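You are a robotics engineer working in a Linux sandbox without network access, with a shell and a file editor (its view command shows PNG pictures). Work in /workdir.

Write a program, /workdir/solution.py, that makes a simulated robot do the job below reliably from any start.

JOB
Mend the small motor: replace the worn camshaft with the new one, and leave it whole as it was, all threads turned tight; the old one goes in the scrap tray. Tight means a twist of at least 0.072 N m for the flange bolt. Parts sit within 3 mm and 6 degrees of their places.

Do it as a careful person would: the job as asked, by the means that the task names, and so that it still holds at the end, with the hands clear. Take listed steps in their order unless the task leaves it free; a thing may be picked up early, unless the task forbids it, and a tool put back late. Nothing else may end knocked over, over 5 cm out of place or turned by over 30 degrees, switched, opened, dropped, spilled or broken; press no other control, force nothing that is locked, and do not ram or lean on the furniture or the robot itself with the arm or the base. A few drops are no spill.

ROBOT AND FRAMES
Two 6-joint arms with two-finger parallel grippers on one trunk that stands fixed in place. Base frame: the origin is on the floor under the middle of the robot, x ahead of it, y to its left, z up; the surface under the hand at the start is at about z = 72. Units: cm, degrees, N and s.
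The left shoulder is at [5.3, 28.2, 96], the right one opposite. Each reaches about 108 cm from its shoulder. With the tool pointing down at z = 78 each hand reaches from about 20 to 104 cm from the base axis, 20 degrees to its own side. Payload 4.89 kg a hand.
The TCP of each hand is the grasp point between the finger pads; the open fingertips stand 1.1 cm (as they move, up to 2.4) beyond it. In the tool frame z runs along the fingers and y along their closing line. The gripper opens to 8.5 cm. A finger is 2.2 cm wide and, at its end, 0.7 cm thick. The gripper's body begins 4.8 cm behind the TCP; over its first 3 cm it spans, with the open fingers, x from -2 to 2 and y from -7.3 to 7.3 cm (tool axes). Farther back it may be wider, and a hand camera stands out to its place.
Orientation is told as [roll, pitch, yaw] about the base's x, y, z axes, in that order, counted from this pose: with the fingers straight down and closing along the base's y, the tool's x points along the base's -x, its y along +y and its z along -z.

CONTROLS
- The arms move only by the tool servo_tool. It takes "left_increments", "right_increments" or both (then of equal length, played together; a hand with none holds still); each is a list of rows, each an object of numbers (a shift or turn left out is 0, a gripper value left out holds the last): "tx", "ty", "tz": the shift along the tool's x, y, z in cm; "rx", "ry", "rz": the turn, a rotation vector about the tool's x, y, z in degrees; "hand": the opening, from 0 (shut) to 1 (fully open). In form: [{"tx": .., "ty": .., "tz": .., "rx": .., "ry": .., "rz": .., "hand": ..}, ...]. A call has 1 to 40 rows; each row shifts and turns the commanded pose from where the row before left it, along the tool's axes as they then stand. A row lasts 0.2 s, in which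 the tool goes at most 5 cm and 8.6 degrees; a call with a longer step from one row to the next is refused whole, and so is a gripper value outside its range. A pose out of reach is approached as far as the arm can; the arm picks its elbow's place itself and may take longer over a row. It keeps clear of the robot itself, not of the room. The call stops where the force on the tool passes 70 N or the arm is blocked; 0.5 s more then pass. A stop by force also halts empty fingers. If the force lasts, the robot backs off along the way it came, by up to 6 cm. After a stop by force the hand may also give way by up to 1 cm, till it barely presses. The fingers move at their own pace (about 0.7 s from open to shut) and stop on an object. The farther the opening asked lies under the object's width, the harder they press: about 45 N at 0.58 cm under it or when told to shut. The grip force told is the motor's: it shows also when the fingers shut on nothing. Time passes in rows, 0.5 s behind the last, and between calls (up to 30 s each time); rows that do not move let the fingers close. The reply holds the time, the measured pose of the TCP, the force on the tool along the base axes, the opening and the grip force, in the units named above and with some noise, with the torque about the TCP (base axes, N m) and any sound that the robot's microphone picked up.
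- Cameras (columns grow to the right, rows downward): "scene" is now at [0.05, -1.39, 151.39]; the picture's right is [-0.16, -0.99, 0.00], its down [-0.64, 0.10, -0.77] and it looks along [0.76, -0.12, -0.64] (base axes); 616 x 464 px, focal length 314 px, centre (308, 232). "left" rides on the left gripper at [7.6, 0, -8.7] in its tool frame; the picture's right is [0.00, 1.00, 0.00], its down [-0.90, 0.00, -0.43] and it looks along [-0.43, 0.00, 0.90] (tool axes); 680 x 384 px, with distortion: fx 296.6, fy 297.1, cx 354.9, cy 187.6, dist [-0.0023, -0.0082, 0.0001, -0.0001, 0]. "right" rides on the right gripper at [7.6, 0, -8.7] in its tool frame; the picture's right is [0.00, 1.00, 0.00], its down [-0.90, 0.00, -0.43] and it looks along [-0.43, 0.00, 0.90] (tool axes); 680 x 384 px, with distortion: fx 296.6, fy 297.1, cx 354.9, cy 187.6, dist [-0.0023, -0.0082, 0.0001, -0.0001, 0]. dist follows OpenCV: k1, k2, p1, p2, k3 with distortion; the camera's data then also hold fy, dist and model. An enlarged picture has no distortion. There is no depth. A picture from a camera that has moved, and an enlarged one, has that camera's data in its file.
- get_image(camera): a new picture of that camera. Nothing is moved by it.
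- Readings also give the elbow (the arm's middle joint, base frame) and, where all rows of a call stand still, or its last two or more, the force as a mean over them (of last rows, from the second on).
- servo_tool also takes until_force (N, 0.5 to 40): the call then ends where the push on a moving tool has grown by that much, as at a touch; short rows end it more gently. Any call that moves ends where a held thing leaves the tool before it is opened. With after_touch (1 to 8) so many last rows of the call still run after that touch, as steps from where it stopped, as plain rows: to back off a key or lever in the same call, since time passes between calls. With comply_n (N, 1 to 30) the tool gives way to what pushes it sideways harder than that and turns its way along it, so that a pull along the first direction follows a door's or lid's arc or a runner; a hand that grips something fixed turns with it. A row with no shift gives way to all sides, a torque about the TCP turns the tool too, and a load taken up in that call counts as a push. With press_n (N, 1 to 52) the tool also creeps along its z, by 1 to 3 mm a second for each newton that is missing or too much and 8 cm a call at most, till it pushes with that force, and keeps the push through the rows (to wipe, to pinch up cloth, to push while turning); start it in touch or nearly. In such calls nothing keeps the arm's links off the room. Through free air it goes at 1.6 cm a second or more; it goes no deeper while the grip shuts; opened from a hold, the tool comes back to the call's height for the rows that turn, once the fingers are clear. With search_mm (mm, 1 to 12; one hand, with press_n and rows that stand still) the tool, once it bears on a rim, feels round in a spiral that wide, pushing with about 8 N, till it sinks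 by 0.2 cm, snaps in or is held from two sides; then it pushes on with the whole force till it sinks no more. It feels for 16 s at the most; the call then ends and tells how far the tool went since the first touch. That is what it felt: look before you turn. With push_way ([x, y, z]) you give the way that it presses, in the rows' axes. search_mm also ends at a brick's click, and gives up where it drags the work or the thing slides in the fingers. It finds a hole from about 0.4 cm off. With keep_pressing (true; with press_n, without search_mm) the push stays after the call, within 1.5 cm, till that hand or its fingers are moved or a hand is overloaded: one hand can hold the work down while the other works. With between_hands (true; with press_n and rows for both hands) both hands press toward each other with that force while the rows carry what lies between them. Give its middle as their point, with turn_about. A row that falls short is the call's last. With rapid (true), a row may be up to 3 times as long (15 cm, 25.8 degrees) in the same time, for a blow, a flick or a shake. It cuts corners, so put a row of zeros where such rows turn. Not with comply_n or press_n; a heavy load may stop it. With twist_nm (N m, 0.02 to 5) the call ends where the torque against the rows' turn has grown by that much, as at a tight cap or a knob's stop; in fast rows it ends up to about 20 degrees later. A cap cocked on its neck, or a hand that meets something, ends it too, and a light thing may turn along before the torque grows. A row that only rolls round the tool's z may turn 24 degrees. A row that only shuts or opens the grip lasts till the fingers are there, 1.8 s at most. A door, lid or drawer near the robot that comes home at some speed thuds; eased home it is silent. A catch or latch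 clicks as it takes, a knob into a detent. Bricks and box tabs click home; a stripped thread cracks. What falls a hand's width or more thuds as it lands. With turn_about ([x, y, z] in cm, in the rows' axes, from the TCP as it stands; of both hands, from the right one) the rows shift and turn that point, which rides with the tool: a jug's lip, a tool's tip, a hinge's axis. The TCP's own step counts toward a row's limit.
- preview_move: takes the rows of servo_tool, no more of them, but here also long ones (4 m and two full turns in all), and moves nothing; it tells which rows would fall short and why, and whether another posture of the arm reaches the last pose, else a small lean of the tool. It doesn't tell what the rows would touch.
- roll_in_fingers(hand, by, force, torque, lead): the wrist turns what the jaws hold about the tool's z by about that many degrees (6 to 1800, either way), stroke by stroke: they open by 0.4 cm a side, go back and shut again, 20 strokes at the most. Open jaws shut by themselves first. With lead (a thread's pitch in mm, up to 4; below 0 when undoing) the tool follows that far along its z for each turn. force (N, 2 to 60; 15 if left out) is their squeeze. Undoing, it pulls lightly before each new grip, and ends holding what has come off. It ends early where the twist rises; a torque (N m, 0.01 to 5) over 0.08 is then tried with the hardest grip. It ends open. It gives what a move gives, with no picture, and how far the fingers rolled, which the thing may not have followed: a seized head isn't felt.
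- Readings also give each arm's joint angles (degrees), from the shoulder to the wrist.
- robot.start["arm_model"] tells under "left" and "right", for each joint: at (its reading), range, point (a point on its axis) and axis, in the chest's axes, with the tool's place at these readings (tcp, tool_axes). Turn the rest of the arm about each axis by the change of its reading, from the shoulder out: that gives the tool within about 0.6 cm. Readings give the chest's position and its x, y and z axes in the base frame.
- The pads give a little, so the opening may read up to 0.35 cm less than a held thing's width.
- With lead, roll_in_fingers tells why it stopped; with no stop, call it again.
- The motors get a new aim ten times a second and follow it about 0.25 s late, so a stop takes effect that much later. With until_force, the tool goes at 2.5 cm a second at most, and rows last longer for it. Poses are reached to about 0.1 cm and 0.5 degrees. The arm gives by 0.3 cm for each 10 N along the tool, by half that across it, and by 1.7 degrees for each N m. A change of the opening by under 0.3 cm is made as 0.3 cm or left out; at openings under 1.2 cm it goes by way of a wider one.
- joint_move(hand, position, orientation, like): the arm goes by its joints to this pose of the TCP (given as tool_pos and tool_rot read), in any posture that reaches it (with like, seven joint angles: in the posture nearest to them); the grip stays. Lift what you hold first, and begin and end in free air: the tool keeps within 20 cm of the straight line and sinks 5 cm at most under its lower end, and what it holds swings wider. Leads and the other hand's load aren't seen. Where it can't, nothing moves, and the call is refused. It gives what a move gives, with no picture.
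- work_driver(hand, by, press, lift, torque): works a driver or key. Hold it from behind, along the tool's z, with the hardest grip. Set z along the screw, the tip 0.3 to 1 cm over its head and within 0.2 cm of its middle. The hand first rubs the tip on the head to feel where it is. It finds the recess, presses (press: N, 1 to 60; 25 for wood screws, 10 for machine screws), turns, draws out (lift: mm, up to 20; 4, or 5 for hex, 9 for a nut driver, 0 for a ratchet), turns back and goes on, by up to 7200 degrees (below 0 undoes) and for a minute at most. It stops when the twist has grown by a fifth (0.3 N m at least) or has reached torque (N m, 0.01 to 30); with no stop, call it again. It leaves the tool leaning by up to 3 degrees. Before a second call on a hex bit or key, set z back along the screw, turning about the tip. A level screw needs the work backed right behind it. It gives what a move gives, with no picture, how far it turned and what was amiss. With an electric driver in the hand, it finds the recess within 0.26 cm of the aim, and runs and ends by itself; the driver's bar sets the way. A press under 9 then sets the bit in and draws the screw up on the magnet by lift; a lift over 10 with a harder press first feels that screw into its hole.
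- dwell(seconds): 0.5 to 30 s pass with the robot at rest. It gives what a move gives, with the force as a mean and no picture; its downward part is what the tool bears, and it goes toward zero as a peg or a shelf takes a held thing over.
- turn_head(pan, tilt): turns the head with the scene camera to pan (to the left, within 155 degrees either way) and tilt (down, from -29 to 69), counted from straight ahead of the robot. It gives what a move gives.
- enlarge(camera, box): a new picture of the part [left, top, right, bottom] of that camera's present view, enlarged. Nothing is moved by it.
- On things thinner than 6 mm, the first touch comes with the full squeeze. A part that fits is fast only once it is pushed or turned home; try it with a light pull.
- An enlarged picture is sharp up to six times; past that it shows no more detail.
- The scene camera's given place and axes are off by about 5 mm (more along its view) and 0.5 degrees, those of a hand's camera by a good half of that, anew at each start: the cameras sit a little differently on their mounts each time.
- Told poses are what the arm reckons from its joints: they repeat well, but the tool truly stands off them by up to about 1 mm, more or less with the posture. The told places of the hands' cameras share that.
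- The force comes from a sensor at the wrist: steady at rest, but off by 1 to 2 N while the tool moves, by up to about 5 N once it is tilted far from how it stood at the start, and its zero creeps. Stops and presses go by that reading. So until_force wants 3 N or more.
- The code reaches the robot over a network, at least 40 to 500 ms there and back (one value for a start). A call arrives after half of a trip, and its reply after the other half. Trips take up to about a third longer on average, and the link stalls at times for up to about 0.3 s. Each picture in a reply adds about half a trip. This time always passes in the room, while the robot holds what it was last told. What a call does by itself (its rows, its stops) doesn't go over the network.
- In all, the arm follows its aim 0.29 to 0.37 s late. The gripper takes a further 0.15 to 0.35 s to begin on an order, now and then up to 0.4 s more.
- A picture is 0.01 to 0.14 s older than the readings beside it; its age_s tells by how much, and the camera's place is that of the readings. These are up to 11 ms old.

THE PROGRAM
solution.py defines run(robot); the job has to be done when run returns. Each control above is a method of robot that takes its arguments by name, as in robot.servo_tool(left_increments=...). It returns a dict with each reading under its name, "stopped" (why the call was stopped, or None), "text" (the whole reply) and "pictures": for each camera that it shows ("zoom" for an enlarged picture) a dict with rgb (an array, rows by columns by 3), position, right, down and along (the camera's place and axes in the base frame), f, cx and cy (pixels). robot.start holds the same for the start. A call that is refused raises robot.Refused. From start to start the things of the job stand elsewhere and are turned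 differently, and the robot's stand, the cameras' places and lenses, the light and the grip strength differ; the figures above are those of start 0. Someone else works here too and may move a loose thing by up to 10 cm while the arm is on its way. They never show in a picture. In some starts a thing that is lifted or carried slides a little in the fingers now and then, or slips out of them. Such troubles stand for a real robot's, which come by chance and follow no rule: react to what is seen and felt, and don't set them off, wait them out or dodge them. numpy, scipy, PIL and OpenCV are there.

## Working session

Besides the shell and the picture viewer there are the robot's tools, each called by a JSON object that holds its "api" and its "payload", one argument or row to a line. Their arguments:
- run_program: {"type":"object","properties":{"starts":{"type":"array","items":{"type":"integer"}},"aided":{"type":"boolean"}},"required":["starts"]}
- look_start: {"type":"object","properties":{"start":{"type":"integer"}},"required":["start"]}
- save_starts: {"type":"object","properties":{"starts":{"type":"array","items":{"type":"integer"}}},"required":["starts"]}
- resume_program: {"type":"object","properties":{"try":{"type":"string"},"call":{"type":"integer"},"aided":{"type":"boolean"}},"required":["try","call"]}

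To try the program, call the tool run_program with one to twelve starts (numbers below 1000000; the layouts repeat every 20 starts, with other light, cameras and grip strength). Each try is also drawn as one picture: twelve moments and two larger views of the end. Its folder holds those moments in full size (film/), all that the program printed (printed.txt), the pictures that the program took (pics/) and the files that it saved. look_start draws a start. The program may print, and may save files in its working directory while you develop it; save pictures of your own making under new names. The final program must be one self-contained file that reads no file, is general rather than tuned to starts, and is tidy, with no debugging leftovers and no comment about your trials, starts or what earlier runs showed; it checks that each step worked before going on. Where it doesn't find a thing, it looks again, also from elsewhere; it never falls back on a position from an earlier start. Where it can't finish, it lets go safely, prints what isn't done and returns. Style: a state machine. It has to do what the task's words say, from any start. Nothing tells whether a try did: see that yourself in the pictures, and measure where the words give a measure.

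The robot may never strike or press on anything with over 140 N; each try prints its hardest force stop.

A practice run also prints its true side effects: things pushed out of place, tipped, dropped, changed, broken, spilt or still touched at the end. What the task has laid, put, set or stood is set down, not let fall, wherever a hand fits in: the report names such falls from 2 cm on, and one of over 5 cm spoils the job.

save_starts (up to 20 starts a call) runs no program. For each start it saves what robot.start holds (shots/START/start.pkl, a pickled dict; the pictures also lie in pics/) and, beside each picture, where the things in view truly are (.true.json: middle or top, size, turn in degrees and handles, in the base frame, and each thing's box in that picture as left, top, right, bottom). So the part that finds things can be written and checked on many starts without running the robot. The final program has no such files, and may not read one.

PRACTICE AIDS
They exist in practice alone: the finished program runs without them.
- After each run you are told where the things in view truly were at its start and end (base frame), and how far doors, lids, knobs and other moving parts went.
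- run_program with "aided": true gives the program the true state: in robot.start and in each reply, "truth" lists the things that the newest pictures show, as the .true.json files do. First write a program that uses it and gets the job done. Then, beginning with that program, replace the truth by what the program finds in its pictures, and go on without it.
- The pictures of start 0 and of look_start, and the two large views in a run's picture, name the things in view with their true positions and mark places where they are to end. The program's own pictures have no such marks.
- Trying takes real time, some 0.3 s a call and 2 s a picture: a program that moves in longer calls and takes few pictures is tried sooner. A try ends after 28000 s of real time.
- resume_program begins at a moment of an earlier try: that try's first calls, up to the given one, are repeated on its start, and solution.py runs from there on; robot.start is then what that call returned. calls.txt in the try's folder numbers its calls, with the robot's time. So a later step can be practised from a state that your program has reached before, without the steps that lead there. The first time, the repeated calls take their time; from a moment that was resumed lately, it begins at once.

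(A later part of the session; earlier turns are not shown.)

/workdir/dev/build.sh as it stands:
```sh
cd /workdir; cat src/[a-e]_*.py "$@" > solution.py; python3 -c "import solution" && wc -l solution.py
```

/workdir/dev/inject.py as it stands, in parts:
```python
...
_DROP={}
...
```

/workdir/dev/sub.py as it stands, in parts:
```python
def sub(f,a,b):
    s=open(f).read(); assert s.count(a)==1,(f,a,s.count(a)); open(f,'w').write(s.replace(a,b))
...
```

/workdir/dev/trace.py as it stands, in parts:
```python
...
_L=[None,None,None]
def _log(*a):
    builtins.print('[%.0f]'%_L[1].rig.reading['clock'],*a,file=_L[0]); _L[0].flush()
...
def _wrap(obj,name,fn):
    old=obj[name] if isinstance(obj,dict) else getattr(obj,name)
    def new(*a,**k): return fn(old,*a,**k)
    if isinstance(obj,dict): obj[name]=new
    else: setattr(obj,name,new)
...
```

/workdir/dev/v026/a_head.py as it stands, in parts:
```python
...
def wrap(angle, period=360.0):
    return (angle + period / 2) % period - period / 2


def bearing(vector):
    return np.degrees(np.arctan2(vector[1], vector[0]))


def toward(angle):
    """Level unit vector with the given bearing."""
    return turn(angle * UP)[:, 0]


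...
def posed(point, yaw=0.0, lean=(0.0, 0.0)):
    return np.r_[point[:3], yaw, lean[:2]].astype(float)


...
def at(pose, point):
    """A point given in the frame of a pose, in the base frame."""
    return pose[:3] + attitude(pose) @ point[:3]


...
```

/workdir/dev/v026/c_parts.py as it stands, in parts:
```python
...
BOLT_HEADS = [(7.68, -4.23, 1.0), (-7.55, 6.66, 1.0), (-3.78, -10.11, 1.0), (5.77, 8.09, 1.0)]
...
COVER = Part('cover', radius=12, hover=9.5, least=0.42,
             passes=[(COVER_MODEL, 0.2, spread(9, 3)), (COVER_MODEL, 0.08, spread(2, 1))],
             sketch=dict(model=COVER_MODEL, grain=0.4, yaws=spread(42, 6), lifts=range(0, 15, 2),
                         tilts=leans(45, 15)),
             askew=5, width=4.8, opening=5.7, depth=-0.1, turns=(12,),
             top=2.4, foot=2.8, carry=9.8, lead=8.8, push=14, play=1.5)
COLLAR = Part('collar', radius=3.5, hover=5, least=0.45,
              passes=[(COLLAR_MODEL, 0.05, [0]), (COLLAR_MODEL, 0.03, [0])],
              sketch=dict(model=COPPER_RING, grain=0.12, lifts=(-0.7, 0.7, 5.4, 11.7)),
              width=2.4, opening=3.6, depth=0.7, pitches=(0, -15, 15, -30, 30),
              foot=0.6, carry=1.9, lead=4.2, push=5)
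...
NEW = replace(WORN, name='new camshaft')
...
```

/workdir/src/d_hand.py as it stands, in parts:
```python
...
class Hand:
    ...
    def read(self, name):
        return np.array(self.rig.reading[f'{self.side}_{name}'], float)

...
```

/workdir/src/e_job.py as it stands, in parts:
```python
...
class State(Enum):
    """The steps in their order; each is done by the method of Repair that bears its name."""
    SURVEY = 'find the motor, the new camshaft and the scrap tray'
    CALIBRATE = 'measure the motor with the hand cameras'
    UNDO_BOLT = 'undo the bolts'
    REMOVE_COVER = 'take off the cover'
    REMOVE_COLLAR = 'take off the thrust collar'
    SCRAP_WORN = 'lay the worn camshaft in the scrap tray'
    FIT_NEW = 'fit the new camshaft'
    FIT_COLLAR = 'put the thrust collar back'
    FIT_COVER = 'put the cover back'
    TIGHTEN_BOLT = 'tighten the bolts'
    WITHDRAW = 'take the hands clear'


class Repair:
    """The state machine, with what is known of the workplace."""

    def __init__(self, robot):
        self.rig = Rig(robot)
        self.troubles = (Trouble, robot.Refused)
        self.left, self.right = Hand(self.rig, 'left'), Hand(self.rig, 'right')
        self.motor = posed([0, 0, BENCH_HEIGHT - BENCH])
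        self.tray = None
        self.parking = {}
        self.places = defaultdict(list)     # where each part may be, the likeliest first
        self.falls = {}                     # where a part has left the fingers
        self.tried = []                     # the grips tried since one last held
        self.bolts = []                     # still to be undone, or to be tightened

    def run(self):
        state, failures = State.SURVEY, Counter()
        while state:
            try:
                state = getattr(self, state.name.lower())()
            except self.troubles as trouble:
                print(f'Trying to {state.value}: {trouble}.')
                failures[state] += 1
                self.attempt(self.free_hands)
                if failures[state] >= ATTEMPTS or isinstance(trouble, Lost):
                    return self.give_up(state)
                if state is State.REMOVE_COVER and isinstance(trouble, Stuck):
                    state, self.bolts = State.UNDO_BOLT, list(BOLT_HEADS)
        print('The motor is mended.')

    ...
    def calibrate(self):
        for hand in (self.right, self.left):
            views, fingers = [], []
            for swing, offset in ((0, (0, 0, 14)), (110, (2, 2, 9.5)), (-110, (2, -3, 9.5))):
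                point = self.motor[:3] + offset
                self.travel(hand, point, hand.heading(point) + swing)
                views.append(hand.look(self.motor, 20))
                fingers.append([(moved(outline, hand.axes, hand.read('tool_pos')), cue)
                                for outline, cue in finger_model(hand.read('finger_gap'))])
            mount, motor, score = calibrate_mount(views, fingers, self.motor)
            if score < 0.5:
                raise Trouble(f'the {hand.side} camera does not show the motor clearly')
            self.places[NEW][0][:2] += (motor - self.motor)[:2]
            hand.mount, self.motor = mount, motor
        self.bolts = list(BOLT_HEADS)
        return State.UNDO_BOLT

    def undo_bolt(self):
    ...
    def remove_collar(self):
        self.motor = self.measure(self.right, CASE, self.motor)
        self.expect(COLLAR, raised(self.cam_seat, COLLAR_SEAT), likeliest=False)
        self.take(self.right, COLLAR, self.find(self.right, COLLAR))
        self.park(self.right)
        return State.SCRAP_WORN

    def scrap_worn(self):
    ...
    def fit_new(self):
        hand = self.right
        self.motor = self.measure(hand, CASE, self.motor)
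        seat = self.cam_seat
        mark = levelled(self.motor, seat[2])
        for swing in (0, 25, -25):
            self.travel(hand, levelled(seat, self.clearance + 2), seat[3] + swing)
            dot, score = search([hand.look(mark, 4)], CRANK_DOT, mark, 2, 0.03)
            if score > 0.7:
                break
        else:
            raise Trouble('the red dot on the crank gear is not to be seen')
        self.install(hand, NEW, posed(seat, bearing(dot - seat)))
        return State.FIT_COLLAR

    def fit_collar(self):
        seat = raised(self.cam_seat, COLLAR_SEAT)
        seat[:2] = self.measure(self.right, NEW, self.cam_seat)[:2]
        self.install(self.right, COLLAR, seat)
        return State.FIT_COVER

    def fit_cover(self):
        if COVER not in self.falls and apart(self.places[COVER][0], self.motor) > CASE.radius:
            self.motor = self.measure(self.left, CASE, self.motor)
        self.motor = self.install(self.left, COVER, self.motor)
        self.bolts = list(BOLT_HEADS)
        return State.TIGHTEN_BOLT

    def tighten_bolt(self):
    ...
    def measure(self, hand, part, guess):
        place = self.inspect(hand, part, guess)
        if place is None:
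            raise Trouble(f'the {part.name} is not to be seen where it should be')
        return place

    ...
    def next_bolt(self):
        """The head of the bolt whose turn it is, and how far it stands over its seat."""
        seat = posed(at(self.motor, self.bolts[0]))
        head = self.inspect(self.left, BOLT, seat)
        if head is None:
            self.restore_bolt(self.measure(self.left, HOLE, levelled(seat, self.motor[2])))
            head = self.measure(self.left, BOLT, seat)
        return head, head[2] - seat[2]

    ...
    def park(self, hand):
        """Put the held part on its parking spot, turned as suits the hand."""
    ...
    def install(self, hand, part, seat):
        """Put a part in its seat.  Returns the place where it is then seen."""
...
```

```bash
cd /workdir && cat src/d_hand.py; cat dev/trace.py; cat dev/inside.py
```

```text
# ------------------------------------------------------------------ the robot

FINGERS_DOWN = np.diag([-1.0, 1.0, -1.0])
FULL_GAP = 8.5
FINGERTIP = 2.4         # beyond the TCP
WRIST_LIMIT = 170
ARM_SPAN = 81.3         # from shoulder to wrist, with the elbow still a little bent
STILL = [{}, {}]
WIGGLE = [{'rz': angle} for angle in (1, 1, -1, -1, -1, -1, 1, 1)]
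HAND_BOXES = np.array([[(-1.1, -2.8, 0), (1.1, 2.8, 6)],        # fingers
                       [(-2, -7.3, 5.5), (2, 7.3, 12)],         # knuckles
                       [(-3.8, -3.8, 11), (5.3, 3.8, 31)],      # body
                       [(-10, -1.5, 11), (0, 1.5, 15)]])        # camera


def room(pose, obstacles):
    """How far a hand in a pose stays from the nearest of some points; below 0 if it meets one."""
    points = ((obstacles - pose[:3]) @ attitude(pose))[:, None]
    return np.maximum(HAND_BOXES[:, 0] - points, points - HAND_BOXES[:, 1]).max(-1).min()


class Trouble(Exception):
    """A step did not work."""


class Stuck(Trouble):
    """A part does not follow a pull."""


class Lost(Trouble):
    """A part is nowhere within reach."""


class Rig:
    """The robot, its latest readings and its cameras."""

    def __init__(self, robot):
        self.robot, self.reading = robot, robot.start

    def call(self, control, **arguments):
        self.reading = getattr(self.robot, control)(**arguments)

    def picture(self, camera, mount):
        return View(self.robot.get_image(camera=camera)['pictures'][camera], mount)

    def close_up(self, camera, mount, whole, point, radius):
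        """A new picture of what lies round a point; whole is the camera's full view."""
        half = np.maximum(radius * whole.scale(point) / whole.size[1], 1 / 12) * whole.size
        if half[1] > 0.4 * whole.size[1]:
            return self.picture(camera, mount)
        middle = np.clip(whole.project(point[:3]), half, whole.size - half)
        box = [int(edge) for edge in np.r_[middle - half, middle + half]]
        return View(self.robot.enlarge(camera=camera, box=box)['pictures']['zoom'], mount)

    def gaze(self, point, radius):
        """Turn the head to a point and take a picture of what lies round it."""
        sight = point[:3] - self.robot.start['pictures']['scene']['position']
        tilt = np.degrees(np.arctan2(-sight[2], np.hypot(*sight[:2])))
        self.call('turn_head', pan=float(bearing(sight)), tilt=float(min(tilt, 68)))
        mount = np.zeros(6)
        return self.close_up('scene', mount, self.picture('scene', mount), point, radius)


class Hand:
    """One arm with its gripper and camera."""

    def __init__(self, rig, side):
        self.rig, self.side = rig, side
        self.sign = 1 if side == 'left' else -1
        self.shoulder = np.array([6.0, 42.0 * self.sign, 96.0])
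        self.rest = posed([40, 50 * self.sign, 104])
        self.mount = np.zeros(6)
        self.load = None    # the part that it holds
        self.grasp = None   # its pose in that part's frame
        self.lens = View(rig.reading['pictures'][side], self.mount)     # kept in the tool's frame
        self.lens.eye = (self.lens.eye - self.read('tool_pos')) @ self.axes
        self.lens.axes = self.lens.axes @ self.axes

    def read(self, name):
        return np.array(self.rig.reading[f'{self.side}_{name}'], float)

    @property
    def axes(self):
        told = Rotation.from_euler('xyz', self.read('tool_rot'), degrees=True)
        return told.as_matrix() @ FINGERS_DOWN

    @property
    def wrist(self):
        return self.sign * self.read('joint angles')[6]

    @property
    def pose(self):
        pose = backed(framed(self.read('tool_pos'), self.axes @ FINGERS_DOWN), -FINGERTIP)
        rough = self.wrist - self.sign * self.read('joint angles')[0]
        pose[3] = rough + wrap(pose[3] - rough)
        return pose

    def heading(self, point):
        """The yaw at which the wrist is in the middle of its range, over a point."""
        offset = np.arcsin(13.3 / max(apart(point, self.shoulder), 13.3))
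        return bearing(point[:2] - self.shoulder[:2]) + self.sign * np.degrees(offset)

    def stretch(self, pose):
        """How far the wrist is from the shoulder in a pose."""
        flange = at(pose, 26.6 * UP)
        ahead = toward(self.heading(flange))
        wrist = flange - 10 * unit(np.cross(np.cross(UP, ahead), attitude(pose)[:, 2]))
        return np.hypot((wrist - self.shoulder) @ ahead, wrist[2] - self.shoulder[2])

    def pose_at(self, point, yaw):
        """The pose with the fingertips at a point, as upright as the arm's reach allows."""
        for angle in np.arange(0, 30, 0.25):
            pose = posed(point, yaw, angle * toward(self.heading(point) - 90))
            if self.stretch(pose) < ARM_SPAN:
                break
        return pose

    def reaches(self, place):
        """Whether the hand can work at a place and keep clear of the other one at rest."""
        return (apart(place, self.shoulder) > 30 and slant(self.pose_at(raised(place, 12), 0)) < 12
                and self.sign * bearing(place[:3] - self.shoulder) > -53)

    def play(self, rows, **limits):
        """Run rows; tells whether one of the limits ended them."""
        for first in range(0, len(rows), 40):
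            batch = {f'{self.side}_increments': rows[first:first + 40]}
            self.rig.call('servo_tool', **batch, **limits)
            stopped = self.rig.reading['stopped']
            if self.load and ('left the tool' in str(stopped) or not self.holds(self.load)):
                raise Trouble(f'the {self.load.name} slipped out of the fingers')
            if stopped and not limits:
                raise Trouble(f'the {self.side} hand was stopped: {stopped}')
            if stopped:
                return True
        return False

    def move(self, pose, gap=None, pace=3.5, touch=None):
        """Go straight to a pose, pace cm a row; with touch (N), tells whether it met something."""
        start, heading = self.pose, self.heading(pose)
        way = pose - start
        way[3] = heading + np.clip(wrap(pose[3] - heading), -WRIST_LIMIT, WRIST_LIMIT) - start[3]
        shares = np.ones(int(max(np.linalg.norm(way[:3]) / pace, np.linalg.norm(way[3:]) / 8)) + 1)
        if len(shares) > 1 and not touch:
            shares = np.r_[0.3, 0.7, shares[1:], 0.6, 0.25]
        position, axes, rows = self.read('tool_pos'), self.axes, []
        for share in np.cumsum(shares) / shares.sum():
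            step = start + share * way
            next_position, next_axes = at(step, FINGERTIP * UP), attitude(step) @ FINGERS_DOWN
            row = np.r_[(next_position - position) @ axes,
                        Rotation.from_matrix(axes.T @ next_axes).as_rotvec(degrees=True)]
            rows.append(dict(zip(('tx', 'ty', 'tz', 'rx', 'ry', 'rz'), row.tolist())))
            position, axes = next_position, next_axes
        if gap is not None:
            rows[0]['hand'] = gap / FULL_GAP
        return self.play(rows, **({'until_force': touch} if touch else {}))

    def approach(self, pose, pace=0.5, touch=8):
        """Go slowly to a pose; nothing is to be touched on the way."""
        if self.move(pose, pace=pace, touch=touch):
            raise Trouble(f'something is in the way of the {self.side} hand')

    def rise(self, z):
        """Go straight up to a level, unless already there."""
        if self.pose[2] < z - 0.3:
            if slant(self.pose) > 10:
                self.move(levelled(self.pose, z))
            self.move(self.pose_at(levelled(self.pose, z), self.pose[3]))

    def settle(self, pose):
        """Take up what a move has fallen short of a pose."""
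        for _ in range(2):
            miss = self.pose - pose
            if np.linalg.norm(miss[:3]) > 0.08 or np.linalg.norm(wrap(miss[3:])) > 0.7:
                self.move(pose)

    def grip(self, gap):
        self.play([{'hand': gap / FULL_GAP}])

    def holds(self, part):
        return abs(self.read('finger_gap') - part.width) < 0.3 and self.read('grasp_force') > 5

    def spin(self, angle, rise=0.0, pace=24, **limits):
        """Roll anticlockwise, as seen from above."""
        count = int(abs(angle) / pace) + 1
        row = {'rz': float(-angle / count), 'tz': float(-rise / count)}
        return self.play([row] * count, **limits)

    def look(self, point, radius):
        self.play(STILL)
        local = (point[:3] - self.read('tool_pos')) @ self.axes
        return self.rig.close_up(self.side, self.mount, self.lens, local, radius)


class Spanner:
    """A hand that turns a bolt by the flats of its head, stroke by stroke."""

    STROKE_END = 150
    TIGHT = 0.15        # N m; twice what is asked, to stand clear of the sensor's noise

    def __init__(self, hand, head):
        self.hand = hand
        self.pose = levelled(hand.pose_at(raised(head, 0.6), head[3]), head[2] - BOLT.depth)
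        self.pose[3] = hand.pose[3] + wrap(head[3] - hand.pose[3], 60)
        self.turned = 0.0
        self.twist = self.idle_twist = 0.0
        hand.move(raised(self.pose, 1.3), gap=BOLT.opening)
        hand.settle(raised(self.pose, 1.3))
        hand.approach(self.pose, pace=0.25, touch=5)

    def stroke(self, angle, pace=24, **limits):
        """Take a fresh grip and turn by up to angle; tells whether a limit ended the stroke."""
        hand, way = self.hand, np.sign(angle)
        back = -way * 60 * ((WRIST_LIMIT - 8 + way * hand.wrist) // 60)
        hand.grip(BOLT.opening)
        hand.spin(back)
        self.pose[3] += back
        hand.settle(self.pose)
        self.idle_twist = hand.read('wrist_torque')[2]
        hand.grip(0)
        if not hand.holds(BOLT):
            raise Trouble('the fingers have missed the bolt')
        angle = way * min(abs(angle), self.STROKE_END - way * hand.wrist)
        stopped = hand.spin(angle, angle / 360 * THREAD_PITCH, pace, **limits)
        self.follow()
        return stopped

    def follow(self):
        angle = self.hand.pose[3] - self.pose[3]
        self.pose[2:4] += angle / 360 * THREAD_PITCH, angle
        self.turned += angle

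    def run(self, angle, **limits):
        """Turn on by angle in quick strokes, or till a limit ends one."""
        goal = self.turned + angle
        for _ in range(int(abs(angle) / 240) + 1):
            if abs(goal - self.turned) < 20 or self.stroke(goal - self.turned, **limits):
                return

    def is_free(self):
        """Whether the gripped bolt follows a light pull."""
        self.hand.play([{'tz': -0.3}] + STILL)
        pull = -self.hand.read('force')[2]
        self.hand.play([{'tz': 0.3}])
        return pull < 2.5

    def is_tight(self):
        """Whether the gripped bolt, turned on in small steps, comes to bear the full twist."""
        twists = [0.0]
        for _ in range(12):
            self.hand.play([{'rz': 2.0}] + 2 * STILL)
            self.follow()
            twists.append(self.hand.read('wrist_torque')[2] - self.idle_twist)
            self.twist = np.mean(twists[-2:])
            if self.twist > self.TIGHT:
                return True
        return False

    def let_go(self):
        self.hand.grip(BOLT.opening)
        self.hand.move(raised(self.pose, 1.5))




# ======== dev tracing (not part of the final program)
import builtins, traceback, time
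_L=[None,None,None]
def _log(*a):
    builtins.print('[%.0f]'%_L[1].rig.reading['clock'],*a,file=_L[0]); _L[0].flush()
def _f(v,n=2): return '['+' '.join('%g'%x for x in np.round(np.array(v,float).ravel(),n))+']'
def print(*a): builtins.print(*a); _log('PRINT',*a)
def _wrap(obj,name,fn):
    old=obj[name] if isinstance(obj,dict) else getattr(obj,name)
    def new(*a,**k): return fn(old,*a,**k)
    if isinstance(obj,dict): obj[name]=new
    else: setattr(obj,name,new)
def _truth(part,p):
    key={'bolt':'bolt','stray bolt':'bolt','cover':'cover','collar':'collar','worn camshaft':'worn','new camshaft':'new cam'}.get(part.name,'zzz')
    ts=[t for t in (_L[2] or []) if key in t['name'] and 'centre' in t]
    if not ts: return ''
    t=min(ts,key=lambda t:apart(t['centre'],p)); off={'bolt':(0,0,2.45),'cover':(-1.0,-.1,.2),'collar':(0,0,.3)}.get(key,(0,0,1.53))
    q=posed(t['centre'],t['yaw'],p[4:]); q[:3]=at(q,off); d=(p-q)[:4]; d[3]={'bolt':wrap(d[3],60),'cover':wrap(d[3]-90),'collar':0}.get(key,wrap(d[3]))
    return 'err'+_f(d)+' tilt %s'%t.get('tilt')
def _locate(old,views,part,guess):
    t=time.process_time(); p,s=old(views,part,guess); _log('LOCATE',part.name,_f(p),'d',_f(p-guess),'score %.2f'%s,_truth(part,p),'%.1fs'%(time.process_time()-t)); return p,s
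def _search(old,*a,**k):
    import sys
    r=old(*a,**k); c=sys._getframe(2).f_code.co_name
    ld=_L[1].left.load or _L[1].right.load
    if c not in('refine','calibrate_mount') and (c!='likeness' or sys._getframe(3).f_code.co_name=='take'): _log('SEARCH',c,_f(r[0]),'d',_f((r[0]-a[2])[:4]),'score %.2f'%r[1],_truth(ld,r[0]) if ld else '')
    return r
def _refine(old,views,part,g,sway):
    import sys
    p,s=old(views,part,g,sway)
    if sys._getframe(2).f_code.co_name!='locate': _log('REFINE',_f(p),'score %.2f'%s,_truth(part,p))
    return p,s
def _best(old,j,h,part,place):
    p=old(j,h,part,place); g=compose(inverse(place),p); _log('GRIP',_f(p,1),'pitch %.0f room %.1f stretch %.1f'%(-np.degrees(np.arcsin(attitude(g)[2,0])),room(p,j.obstacles(part)),h.stretch(p))); return p
_wrap(globals(),'refine',_refine); _wrap(Repair,'best_grip',_best)
def _val(n):
    def f(old,*a,**k):
        r=old(*a,**k); _log(n,*[_f(x) for x in (r if isinstance(r,tuple) else [r])]); return r
    return f
def _play(old,h,rows,**k):
    import sys
    fr=sys._getframe(2)
    while fr.f_code.co_name in('_inject','new'): fr=fr.f_back
    c=fr.f_code.co_name+'<'+fr.f_back.f_code.co_name
    try: return old(h,rows,**k)
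    finally:
        r=h.rig.reading; extra=[l for l in r['text'].split('\n') if not l.startswith(('left_','right_','clock','chest','head pan','left joints','right joints'))]
        _log('  ',h.side[0],c,len(rows),_f(h.pose[:3]),_f(h.pose[3:],1),'F',_f(h.read('force')),'T',h.read('wrist_torque')[2],'gap',h.read('finger_gap'),k or '',' | '.join(extra)[:110].replace('the force on the tool changed by as much as was asked','force').split('; the commanded')[0])
def _state(n):
    def f(old,s): _log('==',n); return old(s)
    return f
_wrap(globals(),'locate',_locate); _wrap(globals(),'search',_search); _wrap(Hand,'play',_play)
for _n in ('calibrate_mount','clutter','tray_filling'): _wrap(globals(),_n,_val(_n))
for _s in State: _wrap(Repair,_s.name.lower(),_state(_s.name))
class _Spy:
    def __init__(s,r): s._r=r
    def __getattr__(s,n):
        a=getattr(s._r,n)
        if n not in('get_image','enlarge'): return a
        def f(**k):
            r=a(**k); _L[2]=r.get('truth'); return r
        return f
def _hook(job): pass
def run(robot):
    _L[0]=open('log.txt','w'); _L[1]=Repair(_Spy(robot)); _hook(_L[1])
    try: _L[1].run()
    except Exception: print(traceback.format_exc()[-700:])
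    _log('END')
exec(open('/workdir/dev/dv.py').read())
run=sys.argv[1]; ims=[]
for d in sorted(glob.glob(f'runs/{run}_*')):
    s=int(d.split('start')[1]); m,mo=recal(d,s); seat=posed(at(mo,CAM_SEAT),76)
    near=[f for f in allpics(d) if 'zoom' in f and (a:=aims(f,seat))[0] and 103<a[1]<105.2]
    vs=[V(f,m) for f in near[-2:]]
    p,a=locate(vs,NEW,seat); c,b=locate(vs,COLLAR,raised(p,.89))
    print(s,'cam yaw %.1f slant %.0f (%.1f) collar over gear %.2f off %.2f (%.1f)'%(p[3],slant(p),a,c[2]-p[2],apart(c,p),b),flush=True)
    ims.append(draw(vs[0],[ring(p[:3]+[.3,1,0],3.2,4)],crop=200,text=str(s)))
mont(ims,6)
```

```bash
cd /workdir && cat src/b_vision.py; cat dev/sub.py; cat dev/inject.py dev/hook_right.py; ls runs
```

```text
# ------------------------------------------------------------------ outlines
# An outline is an array of rows [point, tangent, girth]; it runs anticlockwise round what it
# bounds.  With a girth it is the core of a rounded edge, which shows that much farther out.

def ring(centre, radius, count=32, girth=0.0):
    angles = np.linspace(0, 2 * np.pi, count, endpoint=False)
    outward = np.c_[np.cos(angles), np.sin(angles), np.zeros(count)]
    return np.c_[np.asarray(centre) + radius * outward, np.cross(UP, outward), [girth] * count]


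def path(corners, spacing, girth=0.0):
    rows = []
    for a, b in zip(np.array(corners[:-1], float), np.array(corners[1:], float)):
        count = max(1, int(np.linalg.norm(b - a) / spacing))
        rows += [np.r_[point, unit(b - a), girth] for point in np.linspace(a, b, count + 2)[1:-1]]
    return np.array(rows)


def tube(low, high, radius, spacing):
    return path([low * UP, high * UP, low * UP], spacing, radius)


def polygon(corners, z, spacing):
    return path([(x, y, z) for x, y in [*corners, corners[0]]], spacing)


def moved(outline, rotation, shift=0.0):
    return np.c_[outline[:, :3] @ rotation.T + shift, outline[:, 3:6] @ rotation.T, outline[:, 6]]


def placed(outline, place):
    return moved(outline, attitude(place), place[:3])


def fanned(outline, angles):
    return np.vstack([moved(outline, turn(angle * UP)) for angle in angles])


# ------------------------------------------------------------------ vision
# A cue weighs the log colour channels so that the inside of an outline is the brighter side;
# ANY takes edges of any kind.  A model is a list of (outline, cue).

DARK = np.array([[-1, -1, -1]]) / 3
YELLOW = np.array([[0.5, 0.5, -1]])
RED = np.array([[1.0, -1, 0]])
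ANY = np.vstack([DARK, YELLOW, RED])


class View:
    """A picture, as seen by a pinhole camera at a known place."""

    def __init__(self, picture, mount):
        self.focal = np.array([picture['f'], picture.get('fy') or picture['f']], float)
        self.centre = np.array([picture['cx'], picture['cy']]) - 0.5
        rgb = np.ascontiguousarray(picture['rgb'], np.float32)
        self.size = np.array(rgb.shape[1::-1])
        if picture.get('dist') is not None:
            lens = np.r_[np.c_[np.diag(self.focal), self.centre], [UP]]
            maps = cv2.initUndistortRectifyMap(lens, np.array(picture['dist'], float), None, lens,
                                               rgb.shape[1::-1], cv2.CV_32FC1)
            rgb = cv2.remap(rgb, *maps, cv2.INTER_LINEAR, borderMode=cv2.BORDER_REPLICATE)
        self.log = np.log(rgb + 25)
        self.told_eye = np.array(picture['position'], float)
        self.told_axes = np.array([picture[key] for key in ('right', 'down', 'along')], float)
        self.remount(mount)

    def remount(self, mount):
        """Correct the told camera place by a shift and a turn in the camera's own axes."""
        self.eye = self.told_eye + mount[:3] @ self.told_axes
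        self.axes = turn(mount[3:]) @ self.told_axes
        return self

    def project(self, points):
        local = (points - self.eye) @ self.axes.T
        return local[..., :2] / np.maximum(local[..., 2:], 0.1) * self.focal + self.centre

    def contour(self, outline):
        """The points of an outline as it shows from here, and those a little farther along it."""
        core, tangents, girths = np.split(outline, [3, 6], axis=1)
        points = core + girths * unit(np.cross(core - self.eye, tangents))
        return np.array([points, points + 0.01 * tangents])

    def onto(self, points, z):
        """Where the sight lines through the points cross the level z."""
        rays = points - self.eye
        return self.eye + rays * (z - self.eye[2]) / rays[..., 2:]

    def shows(self, pixels):
        return np.all((pixels > 2) & (pixels < self.size - 3), axis=-1)

    def scale(self, point):
        """Pixels per cm at a point."""
        return self.focal[0] / np.linalg.norm(point[:3] - self.eye)

    def sample(self, pixels, blur):
        pixels = np.clip(pixels, -10, 5000).astype(np.float32)
        return cv2.remap(cv2.GaussianBlur(self.log, (0, 0), blur), pixels, None, cv2.INTER_LINEAR,
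                         borderMode=cv2.BORDER_REPLICATE)

    def plan(self, centre, cells, grain):
        """A level square seen from above (x along the rows), and which cells are in the picture."""
        ticks = np.arange(-cells, cells + 1) * grain
        grid = np.stack([*np.meshgrid(ticks, ticks), np.zeros((len(ticks),) * 2)], -1)
        pixels = self.project(grid + centre[:3])
        return self.sample(pixels, max(0.5, 0.5 * grain * self.scale(centre))), self.shows(pixels)

    def scores(self, model, places, cells, grain):
        """How well edges run along the model, for each place and each cell round their point."""
        centre = places[0][:3]

        def flatten(outline):
            points, ahead = self.onto(self.contour(outline), centre[2])
            along, spots = unit(ahead - points), np.clip((points - centre) / grain, -400, 400)
            return np.rint(spots).astype(int), 1j * along[:, 0] - along[:, 1]

        def planes(field):
            return np.dstack([field.real, field.imag]).astype(np.float32)

        flats = [[flatten(placed(outline, place)) for place in places] for outline, _ in model]
        rim = max(np.abs(spots).max() for turns in flats for spots, _ in turns)
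        image, seen = self.plan(centre, cells + rim, grain)
        image = cv2.GaussianBlur(image, (0, 0), 0.8)
        slopes = np.gradient(image, axis=1) + 1j * np.gradient(image, axis=0)
        total = np.zeros((len(places), 2 * cells + 1, 2 * cells + 1))
        for (_, cue), turns in zip(model, flats):
            slope, power = slopes @ cue.T, min(len(cue), 2)
            strength = np.sqrt((np.abs(slope) ** 2).sum(-1) + 0.02 ** 2)
            field = planes((slope ** power).sum(-1) / strength ** power * seen)
            for layer, (spots, inward) in zip(total, turns):
                stamp = np.zeros((2 * rim + 1,) * 2, complex)
                np.add.at(stamp, (spots[:, 1] + rim, spots[:, 0] + rim), inward ** power)
                layer += cv2.matchTemplate(field, planes(stamp), cv2.TM_CCORR)
        return total / sum(len(outline) for outline, _ in model)

    def snap(self, outline, cue, reach):
        """The edges within reach of an outline: which rows have one, its pixel and its normal."""
        pixels, ahead = self.project(self.contour(outline))
        along = unit(ahead - pixels)
        inward = np.c_[along[:, 1], -along[:, 0]]
        count = max(4, int(2 * reach * self.scale(outline.mean(0))))
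        steps = np.arange(-count - 2, count + 3) / 2
        profile = self.sample(pixels[:, None] + steps[:, None] * inward[:, None], 1.0) @ cue.T
        slope = profile[:, 2:] - profile[:, :-2]
        slope = slope[..., 0] if len(cue) == 1 else np.linalg.norm(slope, axis=-1)
        before, here, after, steps = slope[:, :-2], slope[:, 1:-1], slope[:, 2:], steps[2:-2]
        peaks = np.where((here >= before) & (here > after) & (here > 0.008), here, 0)
        pick = np.arange(len(pixels)), np.argmax(peaks * np.exp(-(2.5 * steps / count) ** 2), 1)
        bend = np.minimum(before[pick] - 2 * here[pick] + after[pick], -1e-6)
        offset = steps[pick[1]] + 0.25 * (before[pick] - after[pick]) / bend
        found = (peaks[pick] > 0) & self.shows(pixels)
        return found, (pixels + offset[:, None] * inward)[found], inward[found]


def matches(views, model, guess, span, grain, yaws=(0,), lifts=(0,), tilts=((0, 0),)):
    """The places within span of the guess where the model fits the views, with their scores.

    The best comes first.  yaws, lifts and tilts are tried in addition to the guess's own.
    """
    cells = int(span / grain)
    xs, ys = np.meshgrid(*(middle + grain * np.arange(-cells, cells + 1) for middle in guess[:2]))
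    best, winners = np.full(xs.shape, -1.0), np.zeros((*xs.shape, 6))
    for lift in lifts:
        places = guess + [[0, 0, lift, yaw, *tilt] for yaw, tilt in product(yaws, tilts)]
        total = np.mean([view.scores(model, places, cells, grain) for view in views], axis=0)
        better = total.max(0) > best
        best[better], winners[better] = total.max(0)[better], places[total.argmax(0)][better]
    while best.max() > -1:
        cell = np.unravel_index(best.argmax(), best.shape)
        place = np.r_[xs[cell], ys[cell], winners[cell][2:]]
        yield place, best[cell]
        best[apart((xs, ys), place) < 12 * grain] = -1


def search(*arguments, **options):
    """The best of the matches."""
    return next(matches(*arguments, **options))


def fit(layout, start, freedom, reaches):
    """Adjust parameters till the (view, outline, cue) triples of layout lie on the edges seen.

    freedom tells how far each parameter is expected to stray from start.
    """
    start, freedom = np.asarray(start, float), np.asarray(freedom, float)
    change, identity = np.zeros(len(start)), np.eye(len(start))

    def misses(x, edges):
        return np.concatenate([
            ((view.project(view.contour(outline)[0, found]) - pixels) * normals).sum(1)
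            / view.scale(outline.mean(0))
            for (view, outline, _), (found, pixels, normals)
            in zip(layout(start + x * freedom), edges)])

    for reach in reaches:
        edges = [view.snap(outline, cue, reach)
                 for view, outline, cue in layout(start + change * freedom)]
        miss, step = misses(change, edges), np.zeros(len(start))
        slopes = np.column_stack([1000 * (misses(change + nudge / 1000, edges) - miss)
                                  for nudge in identity])
        for tolerance in reach * np.array([1, 0.7, 0.5, 0.35, 0.35]):
            weighted = slopes.T * 100 / (1 + ((miss + slopes @ step) / tolerance) ** 2) ** 2
            step = -np.linalg.solve(weighted @ slopes + identity, weighted @ miss + change)
        change = change + step
    return start + change * freedom


def sub(f,a,b):
    s=open(f).read(); assert s.count(a)==1,(f,a,s.count(a)); open(f,'w').write(s.replace(a,b))
def between(f,a,b,new):
    s=open(f).read(); i=s.index(a); j=s.index(b,i) if b else len(s); open(f,'w').write(s[:i]+new+s[j:])
A='/workdir/src/a_head.py'; B='/workdir/src/b_vision.py'; C='/workdir/src/c_parts.py'; D='/workdir/src/d_hand.py'; E='/workdir/src/e_job.py'; T='/workdir/dev/trace.py'


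# ======== dev: injected drops
_DROP={}
def _inject(old,h,rows,**k):
    if h.load in _DROP and 'press_n' not in k:
        rows=[dict(r) for r in rows]
        for i,r in enumerate(rows):
            _DROP[h.load]-=np.linalg.norm([r.get(a,0) for a in('tx','ty','tz')])
            if _DROP[h.load]<0:
                del _DROP[h.load]; r['hand']=min(1,(h.load.width+2)/8.5); rows=rows[:i+2]+STILL; _log('INJECT'); break
    return old(h,rows,**k)
_wrap(Hand,'play',_inject)
def _hook(job):
    rnd=np.random.default_rng(7+int(abs(job.rig.reading['pictures']['scene']['rgb'].astype(float).sum()))%10**9); U=rnd.uniform
    plan={}
    if U()<.75: plan['scrap_worn']=(WORN,U(8,34))
    if U()<.9: plan['fit_new']=(NEW,U(6,32))
    if U()<.3: plan['remove_collar']=(COLLAR,U(4,24))
    else: plan['fit_collar']=(COLLAR,U(14,37))
    def arm(n):
        def f(old,s):
            _DROP.clear()
            if n in plan: p,d=plan.pop(n); _DROP[p]=d; _log('ARM',n,round(d,1))
            return old(s)
        return f
    for n in list(plan): _wrap(Repair,n,arm(n))
    _wrap(Repair,'fit_cover',lambda old,s:State.WITHDRAW)
ATTEMPTS=5
002_start0
003_start0
004_start0
005_start0
005_start1
005_start2
005_start3
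006_start0
006_start1
006_start2
007_start0
007_start1
007_start11
007_start2
007_start3
008_start0
008_start1
008_start10
008_start14
008_start15
008_start19
008_start4
008_start5
008_start6
008_start7
008_start8
008_start9
009_start0
009_start1
009_start2
009_start3
009_start4
009_start5
009_start6
009_start7
009_start8
010_start0
010_start1
010_start15
010_start19
010_start2
010_start3
011_start3
012_start10
012_start11
012_start14
012_start19
012_start2
012_start3
012_start4
012_start5
012_start6
012_start7
012_start8
012_start9
013_start20
013_start21
013_start22
013_start23
013_start24
013_start25
013_start26
013_start27
013_start28
013_start29
013_start35
013_start39
014_start9
015_start40
015_start41
015_start42
015_start43
015_start44
015_start45
015_start46
015_start47
015_start52
015_start53
015_start55
015_start59
016_start100
016_start101
016_start102
016_start103
016_start104
016_start105
016_start110
016_start111
016_start115
016_start116
016_start118
016_start119
017_start104
018_start104
019_start104
020_start104
021_start60
021_start61
021_start62
021_start63
021_start64
021_start74
021_start75
021_start79
022_start60
022_start61
022_start62
022_start63
022_start64
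022_start74
022_start75
022_start79
023_start40
023_start41
023_start42
023_start43
023_start44
023_start45
023_start46
023_start47
023_start52
023_start53
023_start55
023_start59
024_start40
024_start41
024_start43
024_start45
024_start52
024_start53
024_start55
024_start59
024_start60
024_start61
025_start120
025_start121
025_start122
025_start123
025_start124
025_start125
025_start126
025_start130
025_start132
025_start134
025_start135
025_start139
027_start140
027_start141
027_start147
027_start148
027_start149
027_start151
027_start153
027_start154
027_start155
027_start156
027_start157
027_start159
```

```bash
cd /workdir && cat > tmp/ed.py <<'EOF'
exec(open('dev/sub.py').read())
sub(D,'''class Lost(Trouble):''','''class Mistimed(Trouble):
    """The camshaft has been turned in its seat."""


class Lost(Trouble):''')
sub(E,'''    FIT_COVER = 'put the cover back'
''','''    CHECK_TIMING = 'check that the dots still face each other'
    FIT_COVER = 'put the cover back'
''')
sub(E,'''    WITHDRAW = 'take the hands clear'

''','''    WITHDRAW = 'take the hands clear'


# A step that has not worked is tried again; these troubles lead back to an earlier one instead.
SETBACKS = {(State.REMOVE_COVER, Stuck): State.UNDO_BOLT,
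            (State.CHECK_TIMING, Mistimed): State.REMOVE_COLLAR}

''')
sub(E,'''                if state is State.REMOVE_COVER and isinstance(trouble, Stuck):
                    state, self.bolts = State.UNDO_BOLT, list(BOLT_HEADS)
''','''                state = SETBACKS.get((state, type(trouble)), state)
''')
sub(E,'''        self.bolts = []                     # still to be undone, or to be tightened
''','''        self.bolts = []                     # still to be turned in this round
        self.timing = None                  # the new camshaft's yaw, dot to dot, once it is due
''')
sub(E,'''        self.bolts = list(BOLT_HEADS)
        return State.UNDO_BOLT
''','''        return State.UNDO_BOLT
''')
sub(E,'''        self.bolts = list(BOLT_HEADS)
        return State.TIGHTEN_BOLT
''','''        return State.TIGHTEN_BOLT
''')
sub(E,'''        seat = posed(at(self.motor, self.bolts[0]))
''','''        self.bolts = self.bolts or list(BOLT_HEADS)
        seat = posed(at(self.motor, self.bolts[0]))
''')
sub(E,'''        self.park(self.right)
        return State.SCRAP_WORN
''','''        self.park(self.right)
        return State.SCRAP_WORN if self.timing is None else State.FIT_NEW
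''')
sub(E,'''        self.install(hand, NEW, posed(seat, bearing(dot - seat)))
''','''        self.timing = bearing(dot - seat)
        self.install(hand, NEW, posed(seat, self.timing))
''')
sub(E,'''        self.install(self.right, COLLAR, seat)
        return State.FIT_COVER
''','''        self.install(self.right, COLLAR, seat)
        return State.CHECK_TIMING

    def check_timing(self):
        place = self.measure(self.right, NEW, self.cam_seat)
        self.places[NEW] = [place]
        if abs(wrap(place[3] - self.timing)) > NEW.play + 1:
            raise Mistimed('the new camshaft has been dragged round')
        return State.FIT_COVER
''')
EOF
python3 tmp/ed.py
cat > dev/hook_timing.py <<'EOF'
def _hook(job):
    rnd=np.random.default_rng(7+int(abs(job.rig.reading['pictures']['scene']['rgb'].astype(float).sum()))%10**9); U=rnd.uniform
    modes=['normal','offset','drop','offset','drop']; st={'collar':1,'armed':False}
    def feel(old,s,h,seat):
        seat=seat.copy()
        if h.load is COLLAR and st['collar']:
            st['collar']=0; seat[:2]+=U(.15,.28)*toward(U(0,360))[:2]; _log('HOOK collar offset')
        if h.load is COVER and not st['armed']:
            st['armed']=True
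            if modes[0]=='offset':
                a=rnd.choice([-1,1])*U(1.5,3); d=U(0,.25); seat[3]+=a; seat[:2]+=d*toward(U(0,360))[:2]; _log('HOOK cover offset',round(a,1),round(d,2))
            elif modes[0]=='drop':
                d=U(30,52); _DROP[COVER]=d; _log('HOOK cover drop',round(d,1))
            else: _log('HOOK cover normal')
        return old(s,h,seat)
    _wrap(Repair,'feel_in',feel)
    def tight(old,s):
        _DROP.clear(); modes.pop(0); st['armed']=False; return State.REMOVE_COVER
    _wrap(Repair,'tighten_bolt',tight)
    def rem(old,s):
        r=old(s); return r if s.timing is None else State.CHECK_TIMING
    _wrap(Repair,'remove_cover',rem)
    def chk(old,s):
        try: r=old(s)
        finally: _log('HOOK timing %.1f seen %.1f true'%(s.timing,s.places[NEW][0][3]),[(t['name'][:9],t['yaw'],t['centre'][2]) for t in (_L[2] or []) if ('new cam' in t['name'] or 'collar' in t['name']) and 'centre' in t])
        return r if modes else State.WITHDRAW
    _wrap(Repair,'check_timing',chk)
ATTEMPTS=14
EOF
sh dev/build.sh dev/trace.py dev/inject.py dev/hook_timing.py; grep -n "fit_cover" -A40 runs/024_start40/log.txt | head -5; ls runs/023_start40; for d in runs/02[1-4]_*; do grep -l "l move<carry" $d/log.txt; done | head -3
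```

```text
1485 solution.py
calls.txt
film
film.png
log.txt
printed.txt
solution.py
runs/021_start61/log.txt
runs/021_start64/log.txt
runs/021_start74/log.txt
```

```bash
cd /workdir && sed -i 's/d=U(30,52)/d=U(39,49)/' dev/hook_timing.py && sh dev/build.sh dev/trace.py dev/inject.py dev/hook_timing.py
```

```text
1485 solution.py
```

{"api": "run_program", "payload": {
  "starts": [40,41,43,55],
  "aided": true
}}

```text
start 40: the program ran to its end; ended at 2731 s after 1386 calls; force stops 0; side effects: none; picture: runs/028_start40/film.png
truly, at the start (base frame, cm): new camshaft middle [75.5, -17.5, 78.7], turned 10.0 degrees; side cover middle [80.4, 5.0, 87.4], turned -90.0 degrees; flange bolt middle [72.8, 12.6, 86.1], turned -90.0 degrees; flange bolt middle [76.5, -4.1, 86.1], turned -90.0 degrees; flange bolt middle [88.0, 1.8, 86.1], turned -90.0 degrees; flange bolt middle [86.1, 14.1, 86.1], turned -90.0 degrees; scrap tray top [91.5, -23.2, 73.9], turned -90.0 degrees; wire brush middle [84.0, -40.0, 74.0], turned -6.0 degrees; small motor middle [81.5, 2.4, 82.7], turned -90.0 degrees; scrap tray middle [91.5, -23.2, 75.1], turned -90.0 degrees; scrubbing brush middle [93.7, -53.0, 76.2], turned 5.0 degrees
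truly, at the end (base frame, cm): new camshaft middle [79.1, 1.1, 82.9], turned 78.0 degrees; thrust collar middle [79.1, 1.1, 85.0], turned -89.0 degrees; side cover middle [80.8, 26.8, 76.1], turned -90.0 degrees; flange bolt middle [62.0, 34.9, 72.7], turned 106.0 degrees; flange bolt middle [76.9, 17.8, 75.9], turned 128.0 degrees; worn camshaft middle [91.6, -23.4, 76.5], turned -100.0 degrees; scrap tray top [91.5, -23.2, 73.9], turned -90.0 degrees
Trying to check that the dots still face each other: the new camshaft has been dragged round.
Trying to take off the cover: the cover does not come up.
Trying to take off the cover: the cover does not come up.
Trying to put the cover back: the cover slipped out of the fingers.
Trying to take off the cover: the cover does not come up.
Trying to take off the cover: the cover does not come up.
Trying to put the cover back: the cover slipped out of the fingers.
Trying to take off the cover: the cover does not come up.
The motor is mended.

start 41: the program ran to its end; ended at 2420 s after 1177 calls; force stops 1, the hardest at 70 N; side effects: none; picture: runs/028_start41/film.png
truly, at the start (base frame, cm): new camshaft middle [65.5, -12.5, 78.7], turned 10.0 degrees; side cover middle [70.4, 10.0, 87.4], turned -90.0 degrees; flange bolt middle [62.8, 17.6, 86.1], turned -90.0 degrees; flange bolt middle [66.5, 0.9, 86.1], turned -90.0 degrees; flange bolt middle [78.0, 6.8, 86.1], turned -90.0 degrees; flange bolt middle [76.1, 19.1, 86.1], turned -90.0 degrees; scrap tray top [81.5, -18.2, 73.9], turned -90.0 degrees; small motor middle [71.5, 7.4, 82.7], turned -90.0 degrees
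truly, at the end (base frame, cm): side cover middle [70.6, 10.4, 87.4], turned -82.0 degrees; flange bolt middle [62.1, 16.9, 86.9], turned -70.0 degrees; flange bolt middle [78.6, 8.3, 86.9], turned 113.0 degrees; flange bolt middle [80.7, 24.5, 74.2], turned -41.0 degrees; worn camshaft middle [81.6, -18.5, 76.5], turned -108.0 degrees; scrap tray top [81.5, -18.2, 73.9], turned -90.0 degrees; rubber mallet middle [58.0, -66.0, 74.9], turned -2.0 degrees
Trying to fit the new camshaft: the new camshaft is not home in its seat.
Trying to take off the cover: the cover does not come up.
Trying to take off the cover: the cover does not come up.
Trying to undo the bolts: the stray bolt does not come up.
Trying to undo the bolts: something is in the way of the left hand.
Trying to undo the bolts: something is in the way of the left hand.
Trying to undo the bolts: something is in the way of the left hand.
Trying to undo the bolts: something is in the way of the left hand.
Trying to undo the bolts: something is in the way of the left hand.
Trying to undo the bolts: something is in the way of the left hand.
Trying to undo the bolts: something is in the way of the left hand.
Trying to undo the bolts: something is in the way of the left hand.
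Trying to undo the bolts: the left hand was stopped: stopped in row 16 (left hand): the arm was blocked (forearm on something outside); the commanded pose is now the measured one.
Trying to undo the bolts: the left hand was stopped: stopped in row 16 (left hand): the arm was blocked (hand on something outside); the commanded pose is now the measured one.
Trying to undo the bolts: the left hand was stopped: stopped in row 16 (left hand): the arm was blocked (forearm on something outside); the commanded pose is now the measured one.
Trying to undo the bolts: the left hand was stopped: stopped in row 16 (left hand): the force on the tool passed its limit at 70 N (the readings are from after the stop); the commanded pose is now the measured one.
Trying to undo the bolts: the left hand was stopped: stopped in row 16 (left hand): the arm was blocked (forearm on something outside); the commanded pose is now the measured one.
Not done: undo the bolts; take off the cover; take off the thrust collar; lay the worn camshaft in the scrap tray; fit the new camshaft; put the thrust collar back; check that the dots still face each other; put the cover back; tighten the bolts.

start 43: the program ran to its end; ended at 4072 s after 1757 calls; force stops 0; side effects: none; picture: runs/028_start43/film.png
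truly, at the start (base frame, cm): new camshaft middle [70.5, -17.5, 78.7], turned 10.0 degrees; side cover middle [75.4, 5.0, 87.4], turned -90.0 degrees; flange bolt middle [67.8, 12.6, 86.1], turned -90.0 degrees; flange bolt middle [71.5, -4.1, 86.1], turned -90.0 degrees; flange bolt middle [83.0, 1.8, 86.1], turned -90.0 degrees; flange bolt middle [81.1, 14.1, 86.1], turned -90.0 degrees; scrap tray top [86.5, -23.2, 73.9], turned -90.0 degrees; scrap tray middle [86.5, -23.2, 75.1], turned -90.0 degrees; wire brush middle [79.0, -40.0, 74.0], turned -6.0 degrees; small motor middle [76.5, 2.4, 82.7], turned -90.0 degrees; engine board middle [81.5, 3.0, 74.4], turned -90.0 degrees
truly, at the end (base frame, cm): new camshaft middle [74.1, 1.2, 82.9], turned 76.0 degrees; thrust collar middle [74.1, 1.2, 85.0], turned -98.0 degrees; side cover middle [77.1, 28.4, 76.1], turned -90.0 degrees; flange bolt middle [69.4, 36.0, 75.9], turned 127.0 degrees; flange bolt middle [73.2, 19.3, 75.9], turned 41.0 degrees; worn camshaft middle [87.0, -23.1, 76.5], turned -114.0 degrees; scrap tray top [86.5, -23.2, 73.9], turned -90.0 degrees
Trying to fit the new camshaft: the new camshaft is not home in its seat.
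Trying to take off the cover: the cover does not come up.
Trying to take off the cover: the cover does not come up.
Trying to take off the cover: the cover does not come up.
Trying to put the cover back: the cover slipped out of the fingers.
Trying to take off the cover: the cover does not come up.
Trying to take off the cover: the cover does not come up.
Trying to put the cover back: the cover slipped out of the fingers.
Trying to take off the cover: the cover does not come up.
Trying to take off the cover: the cover slipped out of the fingers.
Trying to take off the cover: the cover does not come up.
The motor is mended.

start 55: the program ran to its end; ended at 2926 s after 1271 calls; force stops 0; side effects: none; picture: runs/028_start55/film.png
truly, at the start (base frame, cm): new camshaft middle [70.5, -22.5, 78.7], turned 10.0 degrees; side cover middle [75.4, 0.0, 87.4], turned -90.0 degrees; flange bolt middle [67.8, 7.7, 86.1], turned -90.0 degrees; flange bolt middle [71.5, -9.1, 86.1], turned -90.0 degrees; flange bolt middle [83.0, -3.2, 86.1], turned -90.0 degrees; flange bolt middle [81.1, 9.1, 86.1], turned -90.0 degrees; scrap tray top [86.5, -28.2, 73.9], turned -90.0 degrees; small motor middle [76.5, -2.6, 82.7], turned -90.0 degrees; wire brush middle [79.0, -45.0, 74.0], turned -6.0 degrees; scrap tray middle [86.5, -28.2, 75.1], turned -90.0 degrees
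truly, at the end (base frame, cm): new camshaft middle [74.1, -3.8, 82.9], turned 78.0 degrees; thrust collar middle [74.2, -3.8, 85.0], turned -91.0 degrees; side cover middle [77.6, 22.9, 76.1], turned -90.0 degrees; flange bolt middle [70.0, 30.6, 75.9], turned -70.0 degrees; flange bolt middle [73.7, 13.9, 75.9], turned 61.0 degrees; worn camshaft middle [87.0, -28.2, 76.5], turned -108.0 degrees; scrap tray top [86.5, -28.2, 73.9], turned -90.0 degrees
Trying to take off the cover: the cover does not come up.
Trying to take off the cover: the cover does not come up.
Trying to put the cover back: the cover slipped out of the fingers.
Trying to take off the cover: the cover does not come up.
Trying to take off the cover: the cover does not come up.
Trying to put the cover back: the cover slipped out of the fingers.
Trying to take off the cover: the cover does not come up.
The motor is mended.
```

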